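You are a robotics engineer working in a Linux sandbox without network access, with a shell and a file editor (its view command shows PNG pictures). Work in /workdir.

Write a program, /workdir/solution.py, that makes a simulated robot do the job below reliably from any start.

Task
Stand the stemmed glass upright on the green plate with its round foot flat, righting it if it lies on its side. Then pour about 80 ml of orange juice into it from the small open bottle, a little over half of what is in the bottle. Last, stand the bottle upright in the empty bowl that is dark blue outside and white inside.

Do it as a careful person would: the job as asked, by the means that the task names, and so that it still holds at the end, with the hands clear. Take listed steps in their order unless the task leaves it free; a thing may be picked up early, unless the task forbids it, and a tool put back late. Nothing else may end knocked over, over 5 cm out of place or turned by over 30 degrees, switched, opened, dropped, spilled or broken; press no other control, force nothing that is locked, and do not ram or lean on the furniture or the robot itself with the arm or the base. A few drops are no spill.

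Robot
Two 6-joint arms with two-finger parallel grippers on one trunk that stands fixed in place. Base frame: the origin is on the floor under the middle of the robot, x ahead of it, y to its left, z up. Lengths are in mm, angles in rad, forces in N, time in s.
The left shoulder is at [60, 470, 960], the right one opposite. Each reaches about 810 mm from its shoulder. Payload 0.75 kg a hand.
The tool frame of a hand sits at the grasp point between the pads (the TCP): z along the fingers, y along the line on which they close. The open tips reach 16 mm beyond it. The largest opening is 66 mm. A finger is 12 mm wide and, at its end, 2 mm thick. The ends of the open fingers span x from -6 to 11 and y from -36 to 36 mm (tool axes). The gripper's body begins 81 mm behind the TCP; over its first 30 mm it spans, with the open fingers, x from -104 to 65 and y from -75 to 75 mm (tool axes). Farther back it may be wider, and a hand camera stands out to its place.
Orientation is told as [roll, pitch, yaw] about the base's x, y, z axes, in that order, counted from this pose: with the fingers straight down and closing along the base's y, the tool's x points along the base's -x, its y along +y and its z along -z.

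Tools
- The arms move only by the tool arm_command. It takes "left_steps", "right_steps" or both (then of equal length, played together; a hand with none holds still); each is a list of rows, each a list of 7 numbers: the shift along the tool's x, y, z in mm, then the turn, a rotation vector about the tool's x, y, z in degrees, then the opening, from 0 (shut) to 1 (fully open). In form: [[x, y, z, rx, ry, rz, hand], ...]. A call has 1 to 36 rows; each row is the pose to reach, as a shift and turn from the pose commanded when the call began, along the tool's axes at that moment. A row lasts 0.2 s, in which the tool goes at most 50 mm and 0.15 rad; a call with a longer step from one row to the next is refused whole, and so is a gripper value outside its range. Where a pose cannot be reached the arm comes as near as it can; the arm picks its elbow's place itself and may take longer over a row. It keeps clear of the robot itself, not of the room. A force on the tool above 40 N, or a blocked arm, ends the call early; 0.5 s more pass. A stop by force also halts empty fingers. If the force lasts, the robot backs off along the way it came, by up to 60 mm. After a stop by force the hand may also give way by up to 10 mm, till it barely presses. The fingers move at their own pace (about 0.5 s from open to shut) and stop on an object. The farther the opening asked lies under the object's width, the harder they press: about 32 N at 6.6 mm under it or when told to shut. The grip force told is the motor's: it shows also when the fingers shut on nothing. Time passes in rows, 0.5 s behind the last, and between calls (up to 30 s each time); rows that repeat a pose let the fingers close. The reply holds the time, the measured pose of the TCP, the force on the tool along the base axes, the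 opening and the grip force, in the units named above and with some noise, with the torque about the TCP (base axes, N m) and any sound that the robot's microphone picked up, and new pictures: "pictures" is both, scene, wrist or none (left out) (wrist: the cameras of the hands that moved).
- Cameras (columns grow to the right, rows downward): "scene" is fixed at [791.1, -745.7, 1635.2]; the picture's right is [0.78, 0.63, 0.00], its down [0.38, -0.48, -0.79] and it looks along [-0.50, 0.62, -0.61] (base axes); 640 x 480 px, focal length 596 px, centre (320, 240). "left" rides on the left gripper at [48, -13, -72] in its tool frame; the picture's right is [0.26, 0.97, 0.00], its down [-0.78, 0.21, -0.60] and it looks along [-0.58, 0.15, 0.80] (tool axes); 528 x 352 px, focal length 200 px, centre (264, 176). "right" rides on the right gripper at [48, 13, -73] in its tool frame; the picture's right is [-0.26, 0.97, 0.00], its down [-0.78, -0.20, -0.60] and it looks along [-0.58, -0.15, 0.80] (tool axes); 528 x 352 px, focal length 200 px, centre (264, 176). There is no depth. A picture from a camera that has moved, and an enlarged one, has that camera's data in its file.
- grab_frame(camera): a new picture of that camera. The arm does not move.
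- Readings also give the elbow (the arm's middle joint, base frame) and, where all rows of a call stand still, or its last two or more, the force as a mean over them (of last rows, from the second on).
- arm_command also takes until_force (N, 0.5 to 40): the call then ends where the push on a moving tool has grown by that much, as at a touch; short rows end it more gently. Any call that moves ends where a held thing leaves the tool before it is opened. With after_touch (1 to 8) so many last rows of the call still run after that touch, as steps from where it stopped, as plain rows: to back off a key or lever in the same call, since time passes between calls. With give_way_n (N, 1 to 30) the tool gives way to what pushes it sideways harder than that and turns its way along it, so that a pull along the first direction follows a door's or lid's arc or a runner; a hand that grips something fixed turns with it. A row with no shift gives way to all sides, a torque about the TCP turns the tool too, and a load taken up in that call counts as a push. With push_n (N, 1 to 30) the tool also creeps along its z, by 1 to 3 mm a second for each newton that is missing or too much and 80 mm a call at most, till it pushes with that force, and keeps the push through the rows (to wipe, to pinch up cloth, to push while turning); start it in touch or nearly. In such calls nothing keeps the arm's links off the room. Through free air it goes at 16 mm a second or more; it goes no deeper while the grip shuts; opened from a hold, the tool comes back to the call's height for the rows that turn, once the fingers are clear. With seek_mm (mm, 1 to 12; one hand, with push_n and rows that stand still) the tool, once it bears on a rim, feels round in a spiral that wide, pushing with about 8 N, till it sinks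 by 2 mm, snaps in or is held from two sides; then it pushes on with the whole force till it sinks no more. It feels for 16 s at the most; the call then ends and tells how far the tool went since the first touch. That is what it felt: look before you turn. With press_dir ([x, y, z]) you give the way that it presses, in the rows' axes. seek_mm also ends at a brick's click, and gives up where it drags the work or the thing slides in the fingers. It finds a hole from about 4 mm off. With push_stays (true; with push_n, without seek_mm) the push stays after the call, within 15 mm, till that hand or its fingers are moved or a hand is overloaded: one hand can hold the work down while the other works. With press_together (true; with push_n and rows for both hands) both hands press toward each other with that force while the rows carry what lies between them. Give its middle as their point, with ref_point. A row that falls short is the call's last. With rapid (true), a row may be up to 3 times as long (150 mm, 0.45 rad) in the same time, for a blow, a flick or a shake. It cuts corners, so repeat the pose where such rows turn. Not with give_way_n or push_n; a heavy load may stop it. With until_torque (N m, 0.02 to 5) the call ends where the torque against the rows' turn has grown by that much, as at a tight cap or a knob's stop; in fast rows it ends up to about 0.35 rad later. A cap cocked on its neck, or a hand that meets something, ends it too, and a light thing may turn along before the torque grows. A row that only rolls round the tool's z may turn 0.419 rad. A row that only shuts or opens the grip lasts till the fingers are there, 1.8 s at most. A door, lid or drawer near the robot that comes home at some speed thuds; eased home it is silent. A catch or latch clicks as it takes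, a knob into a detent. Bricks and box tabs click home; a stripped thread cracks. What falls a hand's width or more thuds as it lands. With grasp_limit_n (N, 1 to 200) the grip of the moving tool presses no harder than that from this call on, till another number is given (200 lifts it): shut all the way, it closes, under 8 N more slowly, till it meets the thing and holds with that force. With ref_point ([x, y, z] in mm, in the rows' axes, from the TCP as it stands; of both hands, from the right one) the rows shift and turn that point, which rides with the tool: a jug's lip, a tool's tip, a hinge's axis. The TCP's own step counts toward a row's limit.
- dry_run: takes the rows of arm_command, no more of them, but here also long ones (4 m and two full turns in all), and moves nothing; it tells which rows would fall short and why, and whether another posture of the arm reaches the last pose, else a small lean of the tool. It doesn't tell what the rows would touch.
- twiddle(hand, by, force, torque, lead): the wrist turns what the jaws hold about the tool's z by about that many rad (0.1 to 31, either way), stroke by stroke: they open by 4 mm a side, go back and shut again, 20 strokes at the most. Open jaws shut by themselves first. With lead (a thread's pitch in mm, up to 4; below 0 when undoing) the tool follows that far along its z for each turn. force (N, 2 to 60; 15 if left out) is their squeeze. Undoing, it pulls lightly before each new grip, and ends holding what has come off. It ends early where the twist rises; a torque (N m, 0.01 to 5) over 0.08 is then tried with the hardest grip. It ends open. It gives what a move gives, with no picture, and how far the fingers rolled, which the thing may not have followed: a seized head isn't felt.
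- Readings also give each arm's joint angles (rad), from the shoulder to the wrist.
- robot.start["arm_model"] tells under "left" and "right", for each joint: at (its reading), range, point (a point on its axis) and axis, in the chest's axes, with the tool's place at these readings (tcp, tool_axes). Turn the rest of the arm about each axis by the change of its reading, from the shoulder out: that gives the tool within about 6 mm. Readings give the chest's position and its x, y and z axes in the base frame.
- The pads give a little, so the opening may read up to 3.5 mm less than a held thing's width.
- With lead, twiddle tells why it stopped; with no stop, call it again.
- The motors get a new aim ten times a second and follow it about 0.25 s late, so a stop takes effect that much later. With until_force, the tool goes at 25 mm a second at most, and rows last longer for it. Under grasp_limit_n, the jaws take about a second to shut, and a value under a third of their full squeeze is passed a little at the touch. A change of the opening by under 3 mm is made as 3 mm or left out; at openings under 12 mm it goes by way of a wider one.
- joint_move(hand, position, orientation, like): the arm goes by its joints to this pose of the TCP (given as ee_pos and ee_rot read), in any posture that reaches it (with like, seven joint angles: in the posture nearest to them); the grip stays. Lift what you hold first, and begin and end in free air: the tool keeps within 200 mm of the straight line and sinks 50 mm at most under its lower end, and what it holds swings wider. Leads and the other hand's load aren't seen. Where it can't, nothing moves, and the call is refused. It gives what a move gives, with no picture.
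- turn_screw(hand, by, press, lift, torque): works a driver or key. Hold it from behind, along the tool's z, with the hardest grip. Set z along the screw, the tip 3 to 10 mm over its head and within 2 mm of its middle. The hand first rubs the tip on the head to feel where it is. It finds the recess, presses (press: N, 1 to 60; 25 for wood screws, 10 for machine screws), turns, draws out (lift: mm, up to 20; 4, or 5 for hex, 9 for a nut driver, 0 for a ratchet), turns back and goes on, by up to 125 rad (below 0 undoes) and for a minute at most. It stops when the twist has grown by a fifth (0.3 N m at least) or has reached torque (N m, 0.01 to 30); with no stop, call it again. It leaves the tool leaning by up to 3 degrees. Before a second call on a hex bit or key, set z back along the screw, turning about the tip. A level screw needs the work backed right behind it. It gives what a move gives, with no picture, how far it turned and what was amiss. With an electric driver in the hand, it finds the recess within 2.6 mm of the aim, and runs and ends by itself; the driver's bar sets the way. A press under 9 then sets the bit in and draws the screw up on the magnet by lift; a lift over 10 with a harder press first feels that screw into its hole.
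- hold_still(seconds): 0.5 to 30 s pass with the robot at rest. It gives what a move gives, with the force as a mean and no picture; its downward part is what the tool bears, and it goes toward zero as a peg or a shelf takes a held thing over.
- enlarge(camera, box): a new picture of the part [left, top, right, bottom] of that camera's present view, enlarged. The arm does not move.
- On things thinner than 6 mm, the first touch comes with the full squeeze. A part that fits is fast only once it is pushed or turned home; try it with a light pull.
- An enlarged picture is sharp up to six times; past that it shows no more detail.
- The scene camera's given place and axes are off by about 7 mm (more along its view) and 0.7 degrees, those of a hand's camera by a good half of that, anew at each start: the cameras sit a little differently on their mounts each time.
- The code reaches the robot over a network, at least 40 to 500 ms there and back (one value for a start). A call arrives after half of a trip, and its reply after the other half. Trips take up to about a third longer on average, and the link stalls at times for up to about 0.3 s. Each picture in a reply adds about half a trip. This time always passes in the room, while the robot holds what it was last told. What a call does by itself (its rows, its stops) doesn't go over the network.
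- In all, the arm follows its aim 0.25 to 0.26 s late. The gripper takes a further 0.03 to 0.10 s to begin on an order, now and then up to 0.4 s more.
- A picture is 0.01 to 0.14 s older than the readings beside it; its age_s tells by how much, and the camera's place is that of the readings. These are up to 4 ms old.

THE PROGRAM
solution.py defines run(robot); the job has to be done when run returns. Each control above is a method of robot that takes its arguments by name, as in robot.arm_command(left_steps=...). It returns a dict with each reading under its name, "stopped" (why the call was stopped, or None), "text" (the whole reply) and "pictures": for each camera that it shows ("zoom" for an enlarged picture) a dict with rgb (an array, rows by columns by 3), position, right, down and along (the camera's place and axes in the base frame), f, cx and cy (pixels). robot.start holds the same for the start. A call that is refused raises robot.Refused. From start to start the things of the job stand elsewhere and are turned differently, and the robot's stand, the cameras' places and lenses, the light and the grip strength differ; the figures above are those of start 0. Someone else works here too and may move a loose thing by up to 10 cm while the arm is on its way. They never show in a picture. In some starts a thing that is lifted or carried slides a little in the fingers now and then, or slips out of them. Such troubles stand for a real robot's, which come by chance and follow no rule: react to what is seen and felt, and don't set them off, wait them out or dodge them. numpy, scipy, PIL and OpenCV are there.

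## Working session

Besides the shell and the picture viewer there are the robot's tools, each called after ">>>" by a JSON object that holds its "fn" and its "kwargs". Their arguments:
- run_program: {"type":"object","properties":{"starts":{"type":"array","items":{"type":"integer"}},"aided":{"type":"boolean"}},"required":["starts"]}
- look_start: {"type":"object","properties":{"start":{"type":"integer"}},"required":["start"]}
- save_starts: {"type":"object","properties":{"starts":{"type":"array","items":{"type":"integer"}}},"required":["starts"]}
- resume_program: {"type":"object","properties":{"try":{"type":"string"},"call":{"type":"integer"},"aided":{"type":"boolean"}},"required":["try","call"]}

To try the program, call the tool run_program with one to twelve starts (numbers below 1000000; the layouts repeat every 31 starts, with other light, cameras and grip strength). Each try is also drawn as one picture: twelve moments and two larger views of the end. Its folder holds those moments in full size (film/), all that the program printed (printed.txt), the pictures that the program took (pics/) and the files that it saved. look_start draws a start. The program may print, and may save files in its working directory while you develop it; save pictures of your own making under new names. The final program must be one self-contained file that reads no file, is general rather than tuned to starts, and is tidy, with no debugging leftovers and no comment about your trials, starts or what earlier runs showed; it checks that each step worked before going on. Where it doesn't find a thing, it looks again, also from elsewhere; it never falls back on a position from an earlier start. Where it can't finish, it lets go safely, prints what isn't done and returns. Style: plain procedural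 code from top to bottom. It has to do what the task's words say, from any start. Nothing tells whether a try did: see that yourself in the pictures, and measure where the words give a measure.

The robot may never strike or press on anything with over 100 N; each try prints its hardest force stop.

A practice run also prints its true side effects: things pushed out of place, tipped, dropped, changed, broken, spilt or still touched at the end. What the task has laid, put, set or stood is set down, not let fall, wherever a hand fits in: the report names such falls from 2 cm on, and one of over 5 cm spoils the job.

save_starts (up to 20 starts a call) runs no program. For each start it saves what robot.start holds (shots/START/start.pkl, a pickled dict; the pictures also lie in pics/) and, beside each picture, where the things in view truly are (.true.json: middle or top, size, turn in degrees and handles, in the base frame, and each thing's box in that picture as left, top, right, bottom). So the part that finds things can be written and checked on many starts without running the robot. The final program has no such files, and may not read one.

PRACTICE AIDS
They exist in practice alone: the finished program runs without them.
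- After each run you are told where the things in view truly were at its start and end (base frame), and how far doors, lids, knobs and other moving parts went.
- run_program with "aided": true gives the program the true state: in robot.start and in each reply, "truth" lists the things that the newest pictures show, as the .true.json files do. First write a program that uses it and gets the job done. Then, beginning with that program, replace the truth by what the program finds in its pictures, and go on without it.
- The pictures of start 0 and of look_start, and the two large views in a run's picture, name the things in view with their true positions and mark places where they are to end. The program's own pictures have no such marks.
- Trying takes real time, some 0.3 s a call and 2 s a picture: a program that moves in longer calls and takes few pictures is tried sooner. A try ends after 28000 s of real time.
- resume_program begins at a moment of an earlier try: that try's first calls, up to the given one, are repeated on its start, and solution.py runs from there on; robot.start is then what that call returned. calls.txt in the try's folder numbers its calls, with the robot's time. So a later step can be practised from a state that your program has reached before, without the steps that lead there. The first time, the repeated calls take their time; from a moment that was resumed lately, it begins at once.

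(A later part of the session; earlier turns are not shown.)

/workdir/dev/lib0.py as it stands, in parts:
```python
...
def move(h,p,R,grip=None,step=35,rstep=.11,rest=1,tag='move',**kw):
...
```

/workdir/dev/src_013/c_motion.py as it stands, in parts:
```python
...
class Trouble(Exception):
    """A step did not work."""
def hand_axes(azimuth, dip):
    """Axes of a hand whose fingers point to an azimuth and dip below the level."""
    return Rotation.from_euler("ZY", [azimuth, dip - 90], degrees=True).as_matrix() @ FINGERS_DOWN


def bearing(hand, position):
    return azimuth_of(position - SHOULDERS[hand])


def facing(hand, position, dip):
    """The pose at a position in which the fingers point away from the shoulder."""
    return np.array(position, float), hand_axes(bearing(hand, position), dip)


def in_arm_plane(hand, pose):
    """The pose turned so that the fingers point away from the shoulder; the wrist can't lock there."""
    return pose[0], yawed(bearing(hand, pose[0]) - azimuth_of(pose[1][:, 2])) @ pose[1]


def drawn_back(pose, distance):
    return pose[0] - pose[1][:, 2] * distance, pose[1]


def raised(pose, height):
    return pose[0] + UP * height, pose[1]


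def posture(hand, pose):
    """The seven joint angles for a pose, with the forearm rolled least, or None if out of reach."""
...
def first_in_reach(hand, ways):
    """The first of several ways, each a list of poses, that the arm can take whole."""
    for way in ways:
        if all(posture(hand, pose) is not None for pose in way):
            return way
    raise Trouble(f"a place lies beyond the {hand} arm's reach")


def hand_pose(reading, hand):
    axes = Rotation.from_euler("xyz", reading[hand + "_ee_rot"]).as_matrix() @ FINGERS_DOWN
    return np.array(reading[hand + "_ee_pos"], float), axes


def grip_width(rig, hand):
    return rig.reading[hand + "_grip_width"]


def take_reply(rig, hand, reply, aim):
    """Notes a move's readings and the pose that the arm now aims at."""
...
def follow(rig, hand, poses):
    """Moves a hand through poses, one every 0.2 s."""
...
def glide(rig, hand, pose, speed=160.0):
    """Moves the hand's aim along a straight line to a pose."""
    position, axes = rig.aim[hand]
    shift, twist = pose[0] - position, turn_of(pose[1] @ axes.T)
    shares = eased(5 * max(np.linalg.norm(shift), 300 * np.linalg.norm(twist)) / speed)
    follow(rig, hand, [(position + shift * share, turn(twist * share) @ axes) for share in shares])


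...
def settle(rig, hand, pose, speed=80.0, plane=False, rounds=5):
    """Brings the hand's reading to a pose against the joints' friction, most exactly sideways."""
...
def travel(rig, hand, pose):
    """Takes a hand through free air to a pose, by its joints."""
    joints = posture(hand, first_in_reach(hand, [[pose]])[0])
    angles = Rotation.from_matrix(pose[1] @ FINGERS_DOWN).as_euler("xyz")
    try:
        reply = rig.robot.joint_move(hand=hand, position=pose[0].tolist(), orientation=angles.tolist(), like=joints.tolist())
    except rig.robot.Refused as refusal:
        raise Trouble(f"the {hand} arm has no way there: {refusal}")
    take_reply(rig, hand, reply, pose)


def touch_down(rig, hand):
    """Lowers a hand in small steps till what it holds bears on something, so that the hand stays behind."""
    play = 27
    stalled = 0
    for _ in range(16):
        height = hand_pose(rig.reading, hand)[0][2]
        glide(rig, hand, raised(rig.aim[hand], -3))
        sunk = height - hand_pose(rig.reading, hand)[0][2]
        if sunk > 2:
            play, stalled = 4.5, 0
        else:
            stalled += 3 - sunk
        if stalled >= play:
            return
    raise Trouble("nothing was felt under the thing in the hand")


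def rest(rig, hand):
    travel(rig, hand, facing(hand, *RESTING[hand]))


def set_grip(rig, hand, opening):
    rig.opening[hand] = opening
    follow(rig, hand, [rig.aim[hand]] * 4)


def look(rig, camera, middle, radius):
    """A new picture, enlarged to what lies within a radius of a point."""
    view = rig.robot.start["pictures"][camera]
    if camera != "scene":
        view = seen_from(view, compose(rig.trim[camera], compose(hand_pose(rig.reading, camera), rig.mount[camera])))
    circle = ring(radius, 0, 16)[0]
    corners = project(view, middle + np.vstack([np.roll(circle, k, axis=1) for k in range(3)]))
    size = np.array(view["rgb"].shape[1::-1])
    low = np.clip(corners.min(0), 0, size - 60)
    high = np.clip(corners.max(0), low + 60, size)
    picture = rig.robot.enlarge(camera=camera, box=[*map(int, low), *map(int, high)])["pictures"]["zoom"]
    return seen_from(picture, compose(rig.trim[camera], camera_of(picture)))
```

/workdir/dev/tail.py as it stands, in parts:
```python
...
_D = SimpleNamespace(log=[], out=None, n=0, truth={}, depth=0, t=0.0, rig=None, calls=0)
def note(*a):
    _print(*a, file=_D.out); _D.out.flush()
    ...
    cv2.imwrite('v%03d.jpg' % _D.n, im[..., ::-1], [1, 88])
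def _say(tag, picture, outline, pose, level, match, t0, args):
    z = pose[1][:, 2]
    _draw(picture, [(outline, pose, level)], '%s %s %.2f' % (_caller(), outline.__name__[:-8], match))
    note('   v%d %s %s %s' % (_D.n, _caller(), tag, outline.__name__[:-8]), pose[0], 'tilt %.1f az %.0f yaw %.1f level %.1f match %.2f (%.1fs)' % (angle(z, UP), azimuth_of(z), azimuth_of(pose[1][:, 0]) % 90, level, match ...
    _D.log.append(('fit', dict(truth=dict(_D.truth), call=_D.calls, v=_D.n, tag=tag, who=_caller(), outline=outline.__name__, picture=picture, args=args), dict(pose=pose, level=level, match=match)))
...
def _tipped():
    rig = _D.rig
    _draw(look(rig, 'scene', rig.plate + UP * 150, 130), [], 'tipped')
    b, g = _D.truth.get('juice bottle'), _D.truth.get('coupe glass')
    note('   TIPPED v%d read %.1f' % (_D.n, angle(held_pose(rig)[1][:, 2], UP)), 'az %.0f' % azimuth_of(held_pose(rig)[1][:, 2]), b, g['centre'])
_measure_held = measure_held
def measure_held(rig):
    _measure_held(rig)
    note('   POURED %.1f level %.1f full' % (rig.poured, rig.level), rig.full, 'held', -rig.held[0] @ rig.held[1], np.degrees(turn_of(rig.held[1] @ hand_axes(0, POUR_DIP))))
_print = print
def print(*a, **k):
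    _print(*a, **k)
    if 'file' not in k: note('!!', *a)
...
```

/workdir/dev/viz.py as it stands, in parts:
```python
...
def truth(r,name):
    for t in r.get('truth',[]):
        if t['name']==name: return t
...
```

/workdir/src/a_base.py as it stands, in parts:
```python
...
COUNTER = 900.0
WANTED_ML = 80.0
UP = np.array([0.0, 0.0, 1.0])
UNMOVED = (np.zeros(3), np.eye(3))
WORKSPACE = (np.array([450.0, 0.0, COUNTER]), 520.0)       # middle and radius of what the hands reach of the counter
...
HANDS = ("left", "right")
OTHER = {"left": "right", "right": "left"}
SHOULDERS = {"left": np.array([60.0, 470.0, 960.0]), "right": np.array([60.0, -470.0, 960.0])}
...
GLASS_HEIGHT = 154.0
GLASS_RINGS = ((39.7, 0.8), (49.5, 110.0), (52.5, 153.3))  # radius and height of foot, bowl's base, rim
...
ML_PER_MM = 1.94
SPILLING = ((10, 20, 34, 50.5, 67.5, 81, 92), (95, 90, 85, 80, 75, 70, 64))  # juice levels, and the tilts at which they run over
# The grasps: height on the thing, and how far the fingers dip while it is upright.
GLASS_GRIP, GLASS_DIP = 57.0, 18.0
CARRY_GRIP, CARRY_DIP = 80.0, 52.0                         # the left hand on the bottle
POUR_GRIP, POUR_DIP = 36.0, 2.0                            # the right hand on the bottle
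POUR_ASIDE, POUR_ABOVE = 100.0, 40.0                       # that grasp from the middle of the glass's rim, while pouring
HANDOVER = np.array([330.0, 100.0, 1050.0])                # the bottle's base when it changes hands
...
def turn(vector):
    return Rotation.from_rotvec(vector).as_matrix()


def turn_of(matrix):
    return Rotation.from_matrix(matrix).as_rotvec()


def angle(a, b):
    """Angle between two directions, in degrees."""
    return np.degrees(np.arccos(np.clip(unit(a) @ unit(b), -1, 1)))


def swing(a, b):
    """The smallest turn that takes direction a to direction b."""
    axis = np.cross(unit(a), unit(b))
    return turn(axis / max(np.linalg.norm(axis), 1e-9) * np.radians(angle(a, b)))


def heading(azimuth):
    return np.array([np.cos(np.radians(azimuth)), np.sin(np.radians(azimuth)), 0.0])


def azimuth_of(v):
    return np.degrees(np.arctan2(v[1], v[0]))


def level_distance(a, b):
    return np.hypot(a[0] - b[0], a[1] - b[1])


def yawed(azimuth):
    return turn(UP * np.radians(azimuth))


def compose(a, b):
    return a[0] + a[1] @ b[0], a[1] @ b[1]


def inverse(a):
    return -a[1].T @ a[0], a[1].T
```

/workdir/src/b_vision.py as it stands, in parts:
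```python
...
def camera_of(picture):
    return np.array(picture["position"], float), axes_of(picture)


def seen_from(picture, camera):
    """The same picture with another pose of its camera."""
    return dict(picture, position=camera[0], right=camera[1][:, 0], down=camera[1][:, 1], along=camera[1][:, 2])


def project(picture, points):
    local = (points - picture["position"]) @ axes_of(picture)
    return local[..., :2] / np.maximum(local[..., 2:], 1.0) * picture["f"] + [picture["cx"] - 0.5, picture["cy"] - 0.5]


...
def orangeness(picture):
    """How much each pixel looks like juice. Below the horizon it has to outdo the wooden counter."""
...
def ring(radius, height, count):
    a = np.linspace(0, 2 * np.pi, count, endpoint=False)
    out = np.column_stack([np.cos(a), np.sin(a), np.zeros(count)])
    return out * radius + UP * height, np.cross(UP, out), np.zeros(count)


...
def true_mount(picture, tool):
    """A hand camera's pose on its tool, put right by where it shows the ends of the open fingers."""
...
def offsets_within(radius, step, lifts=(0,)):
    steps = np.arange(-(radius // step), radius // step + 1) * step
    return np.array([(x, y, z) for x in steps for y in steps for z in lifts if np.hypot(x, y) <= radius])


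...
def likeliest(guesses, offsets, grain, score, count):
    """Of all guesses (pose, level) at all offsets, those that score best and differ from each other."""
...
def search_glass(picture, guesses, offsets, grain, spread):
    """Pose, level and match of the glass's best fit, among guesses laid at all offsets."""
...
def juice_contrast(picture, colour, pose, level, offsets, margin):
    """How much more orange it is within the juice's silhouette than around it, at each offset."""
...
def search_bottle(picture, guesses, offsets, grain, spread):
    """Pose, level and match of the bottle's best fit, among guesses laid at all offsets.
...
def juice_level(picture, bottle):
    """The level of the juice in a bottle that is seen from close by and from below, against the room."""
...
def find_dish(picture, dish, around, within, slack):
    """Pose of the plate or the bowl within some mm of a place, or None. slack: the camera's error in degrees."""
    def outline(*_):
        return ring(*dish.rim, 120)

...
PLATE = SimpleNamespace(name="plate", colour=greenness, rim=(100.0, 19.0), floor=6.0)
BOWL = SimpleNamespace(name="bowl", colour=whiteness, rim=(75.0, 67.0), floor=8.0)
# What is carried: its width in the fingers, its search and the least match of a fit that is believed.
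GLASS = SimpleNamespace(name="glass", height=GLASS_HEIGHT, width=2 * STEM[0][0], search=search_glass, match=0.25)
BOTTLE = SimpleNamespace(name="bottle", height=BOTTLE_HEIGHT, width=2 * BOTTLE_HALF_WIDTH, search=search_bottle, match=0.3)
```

```bash
cd /workdir; python - <<'EOF'
s=open('src/c_motion.py').read()
def rep(a,b):
    global s
    assert s.count(a)==1,a
    s=s.replace(a,b)
rep('''    """Takes a hand through free air to a pose, by its joints."""''','''    """Takes a hand through free air to a pose: by its joints or, where it can't, along a straight line."""''')
rep('''    except rig.robot.Refused as refusal:
        raise Trouble(f"the {hand} arm has no way there: {refusal}")
    take_reply(rig, hand, reply, pose)
''','''    except rig.robot.Refused:
        return glide(rig, hand, pose)
    take_reply(rig, hand, reply, pose)
''')
a=s.index('def touch_down'); b=s.index('def rest')
s=s[:a]+'''def touch_down(rig, hand, height):
    """Lowers a hand in small steps till what it holds bears on something, at about a height of the hand.

    The touch shows in that the hand stays behind its aim. Friction does the same until it has begun to sink.
    """
    stalled, sinking = 0.0, False
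    for _ in range(24):
        before = hand_pose(rig.reading, hand)[0][2]
        glide(rig, hand, raised(rig.aim[hand], -3))
        sunk = before - hand_pose(rig.reading, hand)[0][2]
        stalled, sinking = (0.0, True) if sunk > 2 else (stalled + 3 - sunk, sinking)
        if stalled >= (27 if not sinking else 4.5 if before < height + 6 else 11):
            return
    raise Trouble("nothing was felt under the thing in the hand")


'''+s[b:]
a=s.index('def look')
s=s[:a]+'''def look(rig, camera, middle, radius):
    """A new picture, enlarged to what lies within a radius of a point."""
    view = rig.robot.start["pictures"][camera]
    if camera != "scene":
        view = seen_from(view, compose(rig.trim[camera], compose(hand_pose(rig.reading, camera), rig.mount[camera])))
    circle = ring(radius, 0, 16)[0]
    corners = project(view, middle + np.vstack([np.roll(circle, k, axis=1) for k in range(3)]))
    size = np.array(view["rgb"].shape[1::-1])
    low = np.clip(corners.min(0), 0, size - 60)
    high = np.clip(corners.max(0), low + 60, size)
    picture = rig.robot.enlarge(camera=camera, box=[*map(int, low), *map(int, high)])["pictures"]["zoom"]
    return seen_from(picture, camera_of(view))
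'''
open('src/c_motion.py','w').write(s)
s=open('src/a_base.py').read()
rep("GLASS_GRIP, GLASS_DIP = 57.0, 18.0\n","GLASS_GRIP, GLASS_DIP = 65.0, 15.0\nLEAST_DIP = 11.0                                           # with less, the hand would meet the plate's rim\n")
open('src/a_base.py','w').write(s)
s=open('src/b_vision.py').read()
rep("search=search_glass, match=0.25","search=search_glass, match=0.14")
rep("search=search_bottle, match=0.3","search=search_bottle, match=0.42")
open('src/b_vision.py','w').write(s)
EOF
cat > src/d_task.py <<'EOF'

# ---------------------------------------------------------------- looking

def look_at(rig, camera, thing, pose, margin):
    return look(rig, camera, pose[0] + pose[1][:, 2] * thing.height / 2, 0.58 * thing.height + margin)


def see_thing(rig, camera, thing, pose, within, slack=0):
    """The pose of the glass or the bottle, which is within some mm of a pose and some degrees of its lean."""
    grain = max(within / 12, 2.0)
    offsets = offsets_within(within, grain, np.arange(-within, within + 1, grain))
    middle = UP * thing.height / 2
    leans = [turn(np.radians(lean)) for lean in offsets_within(slack, 6)]
    guesses = [(compose(pose, (middle - lean @ middle, lean)), rig.level) for lean in leans]
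    picture = look_at(rig, camera, thing, pose, within)
    pose, _, match = thing.search(picture, guesses, offsets, grain, (20, 20, 20, 4, 4, 4, 0.3))
    if match < thing.match:
        raise Trouble(f"the {thing.name} is not where it was")
    return pose


def on_counter(position):
    return np.array([position[0], position[1], COUNTER])


def see_dish(rig, hand, dish):
    """Notes and gives the place of the plate or the bowl. As it stands level, it puts the hand's camera right."""
    place = rig.place[dish.name]
    for within in (50, 170):
        pose = find_dish(look(rig, hand, place + UP * dish.rim[1], dish.rim[0] + within), dish, place, within, 5)
        if pose is not None:
            level = (on_counter(pose[0]), swing(pose[1][:, 2], UP) @ pose[1])
            rig.trim[hand] = compose(compose(level, inverse(pose)), rig.trim[hand])
            rig.place[dish.name] = level[0]
            return level[0]
    raise Trouble(f"the {dish.name} is not where it was")


def watch(rig, hand, place, nearest=220, height=245):
    """Puts a hand where its camera has a clear view of a place on the counter and of what is over it."""
    back = heading(bearing(hand, place))
    ways = ([facing(hand, place - back * d + UP * height, 30 + 5500 / d)] for d in range(nearest, 560, 20))
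    travel(rig, hand, first_in_reach(hand, ways)[0])


def survey(rig, find, name):
    """Seeks a thing all over the counter: by the scene camera, then by the hands' cameras."""
    found = find("scene", look(rig, "scene", *WORKSPACE))
    for hand, y in (("left", 100), ("right", -200), ("left", 350), ("right", -450)):
        if found is None and hand != rig.holder:
            watch(rig, hand, np.array([500, y, COUNTER]))
            found = find(hand, look(rig, hand, *WORKSPACE))
            rest(rig, hand)
    if found is None:
        raise Trouble(f"the {name} was not found")
    return found


def seek_dish(rig, dish):
    """Notes and gives the place of the plate or the bowl, roughly."""
    def find(camera, picture):
        return find_dish(picture, dish, *WORKSPACE, 2 if camera == "scene" else 5)
    rig.place[dish.name] = on_counter(survey(rig, find, dish.name)[0])
    return rig.place[dish.name]


def bottle_standing(rig, camera, place, within, levels):
    """Pose, level and match of the bottle, standing on the counter or in a dish within some mm of a place."""
    guesses = [((on_counter(place), yawed(a)), level) for a in range(0, 90, 15) for level in levels]
    picture = look_at(rig, camera, BOTTLE, guesses[0][0], within)
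    return search_bottle(picture, guesses, offsets_within(within, 4, range(-24, 25, 8)), 4, (20, 20, 15, 3, 3, 8, 5))


def seek_bottle(rig):
    """The pose of the standing bottle and the level of its juice, both roughly."""
    def find(camera, picture):
        colour, offsets = orangeness(picture), offsets_within(WORKSPACE[1], 6)
        guess = ((WORKSPACE[0], np.eye(3)), rig.level or 60)
        for (place, _), _ in likeliest([guess], offsets, 15, lambda p, l: juice_contrast(picture, colour, p, l, offsets, 6), 4):
            bottle, level, match = bottle_standing(rig, camera, place, 30, [rig.level] if rig.level else range(45, 90, 10))
            if match > BOTTLE.match + 0.1:
                return bottle, level
    return survey(rig, find, "bottle")


def seek_glass(rig):
    """The pose of the glass, roughly. It is faint, so it is sought patch by patch, beginning beside the plate."""
    turns = [np.eye(3)] + [yawed(a) @ turn([0, np.radians(81), 0]) for a in range(0, 360, 10)]
    offsets = offsets_within(130, 4, (-14, 0, 14))
    for camera in ("scene", "right"):
        for patch in sorted(offsets_within(350, 170), key=np.linalg.norm):
            middle = rig.place["plate"] + patch + [0, -150, 52]
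            if camera == "right":
                view = drawn_back((middle - [0, 60, 0], hand_axes(90, 92)), 190)
                if posture("right", view) is None:
                    continue
                travel(rig, "right", view)
            guesses = [((middle - axes[:, 2] * GLASS_HEIGHT / 2 + UP * 28 * axes[2, 2] ** 2, axes), 0) for axes in turns]
            glass, _, match = search_glass(look(rig, camera, middle, 190), guesses, offsets, 4, (20, 20, 20, 5, 5, 5, 1))
            if match > GLASS.match + 0.04:
                return glass
    raise Trouble("the glass was not found")


# ---------------------------------------------------------------- holding

def take(rig, hand, thing, pose, grasp_on, stops):
    """Leads the open fingers round a thing by sight and shuts them.

    grasp_on gives the grasp for a pose of the thing. The hand looks from two distances before the
    grasp, and goes on from the second only when it stands truly in line.
    """
    for distance, within in ((stops[0], 45), (stops[1], 22), (stops[1], 14), (stops[1], 14)):
        stop = drawn_back(grasp_on(pose), distance)
        if within > 14:
            glide(rig, hand, stop, 130)
        settle(rig, hand, stop, rounds=1 if distance == stops[0] else 3)
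        pose = see_thing(rig, hand, thing, pose, within)
        miss = compose(inverse(hand_pose(rig.reading, hand)), drawn_back(grasp_on(pose), stops[1]))[0]
        if abs(miss[1]) < 4 and np.linalg.norm(miss) < 9:
            break
    else:
        raise Trouble(f"the fingers did not get in line with the {thing.name}")
    settle(rig, hand, grasp_on(pose), 60)
    held = compose(inverse(hand_pose(rig.reading, hand)), pose)
    set_grip(rig, hand, 0.0)
    if abs(grip_width(rig, hand) - thing.width) > 4.5:
        raise Trouble(f"the fingers did not close on the {thing.name} as they should")
    return held


def held_pose(rig):
    return compose(hand_pose(rig.reading, rig.holder), rig.held)


def grip_height(held):
    """How far up a thing the fingers hold it."""
    return -held[0] @ held[1][:, 2]


def lift(rig, hand, thing, held, height):
    """Lifts what has just been grasped, and notes where it was taken from."""
    rig.holder, rig.thing, rig.held = hand, thing, held
    rig.taken_from = hand_pose(rig.reading, hand)
    glide(rig, hand, raised(rig.aim[hand], height), 110)


def withdraw(rig, hand):
    """Opens a hand without letting it sink, draws it back along its fingers and takes it clear of the counter."""
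    if hand == rig.holder:
        rig.holder = None
    rig.opening[hand] = 1.0
    follow(rig, hand, [raised(rig.aim[hand], 8)] * 5)
    for distance in (120, 90, 60):
        pose = raised(drawn_back(rig.aim[hand], distance), 0.15 * distance)
        if posture(hand, pose) is not None:
            glide(rig, hand, pose, 90)
            break
    rest(rig, hand)


def steer(rig, dish, offset, stages, axis=UP):
    """Steers the held thing by the other hand's camera, which watches it and a dish.

    The thing's base is to come to an offset from the dish's middle and its axis along the given
    one. The stages are heights over that goal, each with the error that may be left there. Gives
    the hand's pose at the goal, and whether the hand had to move.
    """
    hand, watcher = rig.holder, OTHER[rig.holder]
    held, within, slack, stage = rig.held, 60, 9, 0
    for attempt in range(10):
        expected, now = rig.place[dish.name], hand_pose(rig.reading, hand)
        place = see_dish(rig, watcher, dish)
        if level_distance(place, expected) > (60 if attempt == 0 else 12):
            raise Trouble(f"the {dish.name} has been moved")
        thing = see_thing(rig, watcher, rig.thing, compose(now, held), within, slack)
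        held, within, slack = compose(inverse(now), thing), 24, 6
        righting = swing(thing[1][:, 2], axis)
        goal = in_arm_plane(hand, (place + offset + righting @ (now[0] - thing[0]), righting @ now[1]))
        height, error = stages[stage]
        miss = thing[0] - place - offset - UP * height
        if np.hypot(*miss[:2]) < error and abs(miss[2]) < error + 3 and angle(thing[1][:, 2], axis) < 4.5:
            stage += 1
        if stage == len(stages):
            return goal, attempt > 0
        settle(rig, hand, raised(goal, stages[stage][0]), plane=True, rounds=4)
    raise Trouble(f"the {rig.thing.name} did not come to its place by the {dish.name}")


def stand_in(rig, dish, lean=0.0):
    """Stands the held thing in the middle of a dish.

    If it has to come down leaning away from the hand, by lean rad, it is then rocked back onto its foot.
    """
    hand, ahead = rig.holder, heading(bearing(rig.holder, rig.place[dish.name]))
    edge = GLASS_RINGS[0][0] * np.sin(lean)
    stages = ((dish.rim[1] + 10, 9), (9, 4.5))
    goal, _ = steer(rig, dish, UP * (dish.floor + edge), stages, UP * np.cos(lean) + ahead * np.sin(lean))
    touch_down(rig, hand, goal[0][2])
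    if edge > 2:
        glide(rig, hand, (rig.aim[hand][0] - ahead * grip_height(rig.held) * np.sin(lean) - UP * edge, rig.aim[hand][1]), 20)
    withdraw(rig, hand)


# ---------------------------------------------------------------- the glass

def glass_approach(glass):
    """The grasp on the stem, and the pose from which the hand looks at it first."""
    axis = glass[1][:, 2]
    stem = glass[0] + axis * GLASS_GRIP
    if angle(axis, UP) < 30:
        grasps = [facing("right", stem, GLASS_DIP)]
    else:
        axes = hand_axes(azimuth_of(axis), angle(axis, UP) + GLASS_DIP)
        grasps = [(stem, turn(axis * np.radians(lean)) @ axes) for lean in (0, 12, -12, 24, -24, 36, -36)]
    ways = ([pose, drawn_back(pose, back), raised(pose, 150)] for back in (140, 100) for pose in grasps)
    return first_in_reach("right", ways)[:2]


def pick_glass(rig):
    """Takes the glass by its stem with the right hand and lifts it."""
    glass = seek_glass(rig)
    travel(rig, "right", glass_approach(glass)[1])
    glass = see_thing(rig, "right", GLASS, glass, 60, 9)
    lift(rig, "right", GLASS, take(rig, "right", GLASS, glass, lambda g: glass_approach(g)[0], (70, 25)), 140)


def glass_on_plate(rig):
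    """Whether the left camera sees the glass standing flat on the plate's floor."""
    plate = see_dish(rig, "left", PLATE)
    try:
        glass = see_thing(rig, "left", GLASS, (plate + UP * PLATE.floor, np.eye(3)), 16)
    except Trouble:
        return False
    return level_distance(glass[0], plate) < 14 and angle(glass[1][:, 2], UP) < 4


def stand_glass(rig):
    """Takes the glass by its stem, rights it and stands it in the middle of the plate."""
    watch(rig, "left", seek_dish(rig, PLATE))
    plate = see_dish(rig, "left", PLATE)
    if rig.holder is None or rig.thing is BOTTLE:
        if rig.thing is not None and glass_on_plate(rig):
            return rest(rig, "left")
        if rig.holder is not None:
            put_back(rig)
            watch(rig, "left", plate)
        pick_glass(rig)
    over = plate + UP * (PLATE.floor + GLASS_GRIP + 85)
    if angle(held_pose(rig)[1][:, 2], UP) > 45:
        glide(rig, "right", facing("right", over + UP * 30, 70))
    travel(rig, "right", facing("right", over, GLASS_DIP))
    rig.held = compose(inverse(hand_pose(rig.reading, "right")), see_thing(rig, "right", GLASS, held_pose(rig), 12, 20))
    dip = angle(rig.held[1][:, 2], UP) - 90
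    settle(rig, "right", facing("right", over - UP * 25, max(dip, LEAST_DIP)), plane=True, rounds=1)
    stand_in(rig, PLATE, np.radians(max(LEAST_DIP - dip, 0)))
    if not glass_on_plate(rig):
        raise Trouble("the glass does not stand flat on the plate")
    rest(rig, "left")


# ---------------------------------------------------------------- the bottle

def squared(bottle, azimuth):
    """The same pose of the square bottle, with its x axis as near to an azimuth as can be."""
    return bottle[0], bottle[1] @ yawed(90 * round((azimuth - azimuth_of(bottle[1][:, 0])) / 90))


def bottle_grasp(bottle, height, dip):
    return compose(bottle, (UP * height, hand_axes(0, dip)))


def carrying_dip(place):
    """The steepest dip with which the left hand can lift the bottle out of the bowl at a place."""
    over = on_counter(place) + UP * (BOWL.rim[1] + CARRY_GRIP + 70)
    dips = [dip for dip in np.arange(CARRY_DIP, 30, -5) if posture("left", facing("left", over, dip)) is not None]
    if not dips:
        raise Trouble("a place lies beyond the left arm's reach")
    return dips[0]


def take_bottle(rig, hand, bottle, height, dip):
    return take(rig, hand, BOTTLE, bottle, lambda pose: bottle_grasp(pose, height, dip), (85, 46))


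def pick_bottle(rig):
    """Takes the standing bottle with the left hand, high up by two faces, and lifts it."""
    bottle, level = seek_bottle(rig)
    bottle, dip = squared(bottle, bearing("left", bottle[0])), carrying_dip(bottle[0])
    travel(rig, "left", drawn_back(bottle_grasp(bottle, CARRY_GRIP + 20, dip + 8), 130))
    found, level, match = bottle_standing(rig, "left", bottle[0], 70, (level - 8, level, level + 8))
    if match < BOTTLE.match + 0.1:
        raise Trouble("the bottle is not where it was")
    rig.level = rig.level or level
    lift(rig, "left", BOTTLE, take_bottle(rig, "left", squared(found, azimuth_of(bottle[1][:, 0])), CARRY_GRIP, dip), 160)


def hand_over(rig, height, dip):
    """Passes the bottle to the other hand, which takes it by the two free faces."""
    giver, taker = rig.holder, OTHER[rig.holder]
    azimuths = {"left": -39.0, "right": 51.0}
    glide(rig, giver, compose((HANDOVER, yawed(azimuths[giver])), inverse(rig.held)), 130)
    bottle = squared(held_pose(rig), azimuths[taker])
    travel(rig, taker, drawn_back(bottle_grasp(bottle, height, dip), 130))
    rig.held = take_bottle(rig, taker, see_thing(rig, taker, BOTTLE, bottle, 84, 6), height, dip)
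    rig.holder = taker
    withdraw(rig, giver)


def put_back(rig):
    """Sets down what a hand holds where it was taken from."""
    rest(rig, OTHER[rig.holder])
    if rig.holder == "right" and rig.thing is BOTTLE:
        hand_over(rig, CARRY_GRIP, carrying_dip(rig.taken_from[0]))
    travel(rig, rig.holder, raised(rig.taken_from, 150))
    glide(rig, rig.holder, raised(rig.taken_from, 30), 100)
    touch_down(rig, rig.holder, rig.taken_from[0][2])
    withdraw(rig, rig.holder)


# ---------------------------------------------------------------- pouring

def measure_juice(rig):
    """Looks at the bottle in the right hand: notes how it lies there and how much has left it."""
    bottle = held_pose(rig)
    picture = look_at(rig, "right", BOTTLE, bottle, 10)
    offsets = offsets_within(10, 2, range(-16, 17, 2))
    bottle, level, match = search_bottle(picture, [(bottle, juice_level(picture, bottle))], offsets, 2, (6, 6, 6, 2, 2, 2, 5))
    if match < BOTTLE.match + 0.2:
        raise Trouble("the bottle is not seen in the hand")
    rig.held = compose(inverse(hand_pose(rig.reading, "right")), bottle)
    rig.full = rig.full or (level, rig.level)
    rig.poured = (rig.full[0] - level) * ML_PER_MM
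    rig.level = rig.full[1] - rig.poured / ML_PER_MM


def pouring_place(rig):
    """Where the upright bottle's base has to be, from the plate's middle, for a roll of the hand to tip it over the glass."""
    plate, grip = rig.place["plate"], grip_height(rig.held)
    azimuth = bearing("right", plate) + np.degrees(np.arcsin(POUR_ASIDE / level_distance(plate, SHOULDERS["right"])))
    return (POUR_ASIDE + POUR_GRIP - grip) * heading(azimuth + 90) + UP * (PLATE.floor + GLASS_HEIGHT + POUR_ABOVE - grip)


def tilt_for(rig, millilitres):
    """The bottle's tilt at which some more of its juice runs out."""
    return np.interp(rig.level - millilitres / ML_PER_MM, *SPILLING)


def tip(rig, tilt):
    """Rolls the bottle over by some degrees, lets it run out, and rights it again."""
    upright, before = rig.aim["right"], hand_pose(rig.reading, "right")[1]
    glide(rig, "right", (upright[0], upright[1] @ yawed(tilt_for(rig, 0) - 12)))
    rolled = np.degrees(turn_of(before.T @ hand_pose(rig.reading, "right")[1])[2])
    glide(rig, "right", (upright[0], rig.aim["right"][1] @ yawed(tilt - rolled)), 18)
    rig.robot.hold_still(seconds=3)
    glide(rig, "right", upright)


def pour(rig):
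    """Pours in small helpings. After each, the level tells how far the bottle truly leant."""
    base = rig.place["plate"] + pouring_place(rig) + UP * 90
    glide(rig, "right", in_arm_plane("right", compose((base, yawed(bearing("right", base))), inverse(rig.held))), 130)
    watch(rig, "left", on_counter(base), 220, 295)
    if not glass_on_plate(rig):
        rig.step = 0
        raise Trouble("the glass no longer stands on the plate")
    steer(rig, PLATE, pouring_place(rig), ((45, 15), (0, 7)))
    measure_juice(rig)
    tilt = None
    for _ in range(10):
        missing = WANTED_ML - rig.poured
        if missing < 4:
            rest(rig, "left")
            return glide(rig, "right", raised(rig.aim["right"], 60), 80)
        if tilt is None or steer(rig, PLATE, pouring_place(rig), ((0, 13),))[1]:
            tilt = tilt_for(rig, 0.5 * missing) - 2
        else:
            tilt += tilt_for(rig, missing if missing < 25 else 0.85 * missing) - tilt_for(rig, 0)
        tip(rig, tilt)
        measure_juice(rig)
    raise Trouble("the juice does not run as it should")


def serve_juice(rig):
    if rig.holder is None:
        pick_bottle(rig)
    if rig.holder == "left":
        hand_over(rig, POUR_GRIP, POUR_DIP)
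    pour(rig)


def stand_bottle(rig):
    """Stands the bottle in the middle of the bowl with the left hand."""
    if rig.holder is None:
        pick_bottle(rig)
    bowl = seek_dish(rig, BOWL)
    dip = carrying_dip(bowl)
    if rig.holder == "right":
        hand_over(rig, CARRY_GRIP, dip)
    glide(rig, "left", facing("left", bowl + UP * (BOWL.rim[1] + 50 + CARRY_GRIP), dip), 130)
    watch(rig, "right", bowl)
    stand_in(rig, BOWL)
    bowl = see_dish(rig, "right", BOWL)
    guesses = [((bowl + UP * BOWL.floor, yawed(a)), rig.level) for a in range(0, 90, 15)]
    picture = look_at(rig, "right", BOTTLE, guesses[0][0], 30)
    bottle, _, match = search_bottle(picture, guesses, offsets_within(30, 3), 3, (20, 20, 0.5, 4, 4, 8, 0.3))
    if match < BOTTLE.match or level_distance(bottle[0], bowl) > 20 or angle(bottle[1][:, 2], UP) > 8:
        raise Trouble("the bottle does not stand upright in the bowl")
    rest(rig, "right")


# ---------------------------------------------------------------- the job

def recover(rig):
    """After a trouble: notes a lost thing and takes the hands away, a held thing raised and the bottle upright."""
    rig.reading = rig.robot.hold_still(seconds=1)
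    if rig.holder is not None and grip_width(rig, rig.holder) < 2.5:
        rig.holder = None
    for hand in sorted(HANDS, key=lambda hand: hand == rig.holder):
        try:
            if hand != rig.holder:
                withdraw(rig, hand)
            else:
                position, axes = rig.aim[hand]
                righting = swing(held_pose(rig)[1][:, 2], UP) if rig.thing is BOTTLE else np.eye(3)
                glide(rig, hand, (position + UP * np.clip(COUNTER + 250 - position[2], 0, 150), righting @ axes), 120)
                rest(rig, hand)
        except Trouble as trouble:
            print(f"While drawing back, {trouble}.")


def run(robot):
    rig = SimpleNamespace(robot=robot, reading=robot.start, aim={}, opening={}, mount={}, trim={},
                          holder=None, thing=None, held=None, taken_from=None,
                          step=0, place={}, level=0.0, full=None, poured=0.0)
    for hand in HANDS:
        rig.aim[hand], rig.opening[hand], rig.trim[hand] = hand_pose(robot.start, hand), 1.0, UNMOVED
        rig.mount[hand] = true_mount(robot.start["pictures"][hand], rig.aim[hand])
    steps = ((stand_glass, "standing the glass on the plate"), (serve_juice, "pouring the juice"),
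             (stand_bottle, "standing the bottle in the bowl"))
    for _ in range(TRIES):
        try:
            while rig.step < len(steps):
                steps[rig.step][0](rig)
                rig.step += 1
            print(f"Done: the glass stands on the plate with about {rig.poured:.0f} ml in it, the bottle in the bowl.")
            return
        except Trouble as trouble:
            print(f"While {steps[rig.step][1]}: {trouble}.")
            recover(rig)
    try:
        if rig.holder is not None:
            put_back(rig)
    except Trouble as trouble:
        print(f"The {rig.thing.name} could not be put back: {trouble}.")
    print(f"Not done: {', '.join(name for _, name in steps[rig.step:])}. About {rig.poured:.0f} ml are poured.")
EOF
python - <<'EOF'
s=open('/workdir/dev/tail.py').read()
s=s.replace("rig.plate + UP * 150","rig.place['plate'] + UP * 150").replace("_measure_held = measure_held\ndef measure_held(rig):\n    _measure_held(rig)","_measure_juice = measure_juice\ndef measure_juice(rig):\n    _measure_juice(rig)")
s=s.replace("_print = print\n",'''_stand_in = stand_in
def stand_in(rig, dish, lean=0.0):
    note('   HELD', rig.thing.name, 'tcp in thing', -rig.held[0] @ rig.held[1], 'stem in tool', rig.held[0] + rig.held[1][:, 2] * grip_height(rig.held), 'grip %.1f dip %.1f side %.1f lean %.1f' % (grip_height(rig.held), angle(rig.held[1][:, 2], UP) - 90, np.degrees(rig.held[1][1, 2]), np.degrees(lean)))
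    _stand_in(rig, dish, lean)
TRIES = 3
_print = print
''')
s=s.replace("match %.2f (%.1fs)' % (angle(z, UP), azimuth_of(z), azimuth_of(pose[1][:, 0]) % 90, level, match, time.process_time() - t0))","m %.2f (%.1fs)' % (angle(z, UP), azimuth_of(z), azimuth_of(pose[1][:, 0]) % 90, level, match, time.process_time() - t0), _off(outline, pose))")
s=s.replace("def _say(",'''def _off(outline, pose):
    name, h = {'gl': ('coupe glass', 77), 'bo': ('juice bottle', 64), 'pl': ('side plate', 10)}[outline.__name__[:2]]
    if outline.__name__.startswith('bowl'): name, h = 'cereal bowl', 34
    t = _D.truth.get(name)
    return '' if t is None else 'off %s' % (pose[0] + pose[1][:, 2] * h - t['centre']).round()
def _say(''')
open('/workdir/dev/tail.py','w').write(s)
EOF
./build.sh dev/tail.py
```

```text
1214 solution.py
```

>>> {"fn": "run_program", "kwargs": {"starts": [1,2,4], "aided": true}}

```text
start 1: the program ran to its end; ended at 101 s after 63 calls; force stops 0; side effects: none; picture: runs/015_start1/film.png
truly, at the start (base frame, mm): coupe glass middle [474.0, -345.0, 957.0], turned -126.0 degrees; side plate middle [448.0, -182.0, 910.0], turned -172.0 degrees; juice bottle middle [452.0, 269.0, 964.0], turned 9.0 degrees; cereal bowl middle [456.0, 80.0, 934.0], turned 72.0 degrees; lid middle [480.0, -480.0, 1007.0], turned -90.0 degrees; tea tin middle [480.0, -480.0, 956.0], turned -90.0 degrees; bottle cap middle [570.0, 290.0, 908.0], turned -90.0 degrees
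truly, at the end (base frame, mm): coupe glass middle [478.0, -346.0, 957.0], turned -126.0 degrees; side plate middle [448.0, -181.0, 910.0], turned -172.0 degrees; juice bottle middle [452.0, 269.0, 964.0], turned 9.0 degrees; cereal bowl middle [456.0, 80.0, 934.0], turned 72.0 degrees; lid middle [480.0, -480.0, 1007.0], turned -90.0 degrees; tea tin middle [480.0, -480.0, 956.0], turned -90.0 degrees; bottle cap middle [570.0, 290.0, 908.0], turned -90.0 degrees
truly, parts that move: spray rocker turns from 12 (shut) to 0 (open) degrees: 0 at the start, 0 to 0 on the way, 0 at the end; spray head slides from 0 (shut) to 150 (open) mm: -0 at the start, -0 to -0 on the way, -0 at the end
While standing the glass on the plate: the glass is not where it was.
While standing the glass on the plate: the glass is not where it was.
While standing the glass on the plate: the glass is not where it was.
Not done: standing the glass on the plate, pouring the juice, standing the bottle in the bowl. About 0 ml are poured.

start 2: the program ran to its end; ended at 98 s after 58 calls; force stops 0; side effects: none; picture: runs/015_start2/film.png
truly, at the start (base frame, mm): coupe glass middle [517.0, -382.0, 948.0], turned -160.0 degrees; side plate middle [548.0, -180.0, 910.0], turned 72.0 degrees; juice bottle middle [460.0, 274.0, 964.0], turned -48.0 degrees; cereal bowl middle [565.0, 60.0, 934.0], turned -90.0 degrees; lid middle [530.0, -530.0, 1007.0], turned -90.0 degrees; tea tin middle [530.0, -530.0, 956.0], turned -90.0 degrees
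truly, at the end (base frame, mm): coupe glass middle [537.0, -382.0, 948.0], turned -35.0 degrees; side plate middle [548.0, -180.0, 910.0], turned 72.0 degrees; juice bottle middle [460.0, 274.0, 964.0], turned -48.0 degrees; cereal bowl middle [565.0, 60.0, 934.0], turned -90.0 degrees; lid middle [530.0, -530.0, 1007.0], turned -90.0 degrees
truly, parts that move: spray rocker turns from 12 (shut) to 0 (open) degrees: 0 at the start, 0 to 0 on the way, 0 at the end; pause button slides from 3 (shut) to 0 (open) mm: -0 at the start, -0 to -0 on the way, -0 at the end; spray head slides from 0 (shut) to 150 (open) mm: -0 at the start, -0 to -0 on the way, -0 at the end
While standing the glass on the plate: the glass is not where it was.
While standing the glass on the plate: the glass is not where it was.
While standing the glass on the plate: the glass is not where it was.
Not done: standing the glass on the plate, pouring the juice, standing the bottle in the bowl. About 0 ml are poured.

start 4: the program ran to its end; ended at 98 s after 60 calls; force stops 0; side effects: none; picture: runs/015_start4/film.png
truly, at the start (base frame, mm): coupe glass middle [486.0, -342.0, 957.0], turned -58.0 degrees; side plate middle [501.0, -182.0, 910.0], turned 48.0 degrees; juice bottle middle [379.0, 214.0, 964.0], turned -155.0 degrees; cereal bowl middle [515.0, 110.0, 934.0], turned -90.0 degrees; lid middle [480.0, -480.0, 1007.0], turned -90.0 degrees; tea tin middle [480.0, -480.0, 956.0], turned -90.0 degrees; bottle cap middle [570.0, 290.0, 908.0], turned -90.0 degrees
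truly, at the end (base frame, mm): coupe glass middle [484.0, -342.0, 957.0], turned -58.0 degrees; side plate middle [501.0, -182.0, 910.0], turned 48.0 degrees; juice bottle middle [379.0, 214.0, 964.0], turned -155.0 degrees; cereal bowl middle [515.0, 110.0, 934.0], turned -90.0 degrees; lid middle [480.0, -480.0, 1007.0], turned -90.0 degrees; tea tin middle [480.0, -480.0, 956.0], turned -90.0 degrees; bottle cap middle [570.0, 290.0, 908.0], turned -90.0 degrees
truly, parts that move: spray rocker turns from 12 (shut) to 0 (open) degrees: 0 at the start, 0 to 0 on the way, 0 at the end; spray head slides from 0 (shut) to 150 (open) mm: -0 at the start, -0 to -0 on the way, -0 at the end
While standing the glass on the plate: the glass is not where it was.
While standing the glass on the plate: the glass is not where it was.
While standing the glass on the plate: the glass is not where it was.
Not done: standing the glass on the plate, pouring the juice, standing the bottle in the bowl. About 0 ml are poured.
```

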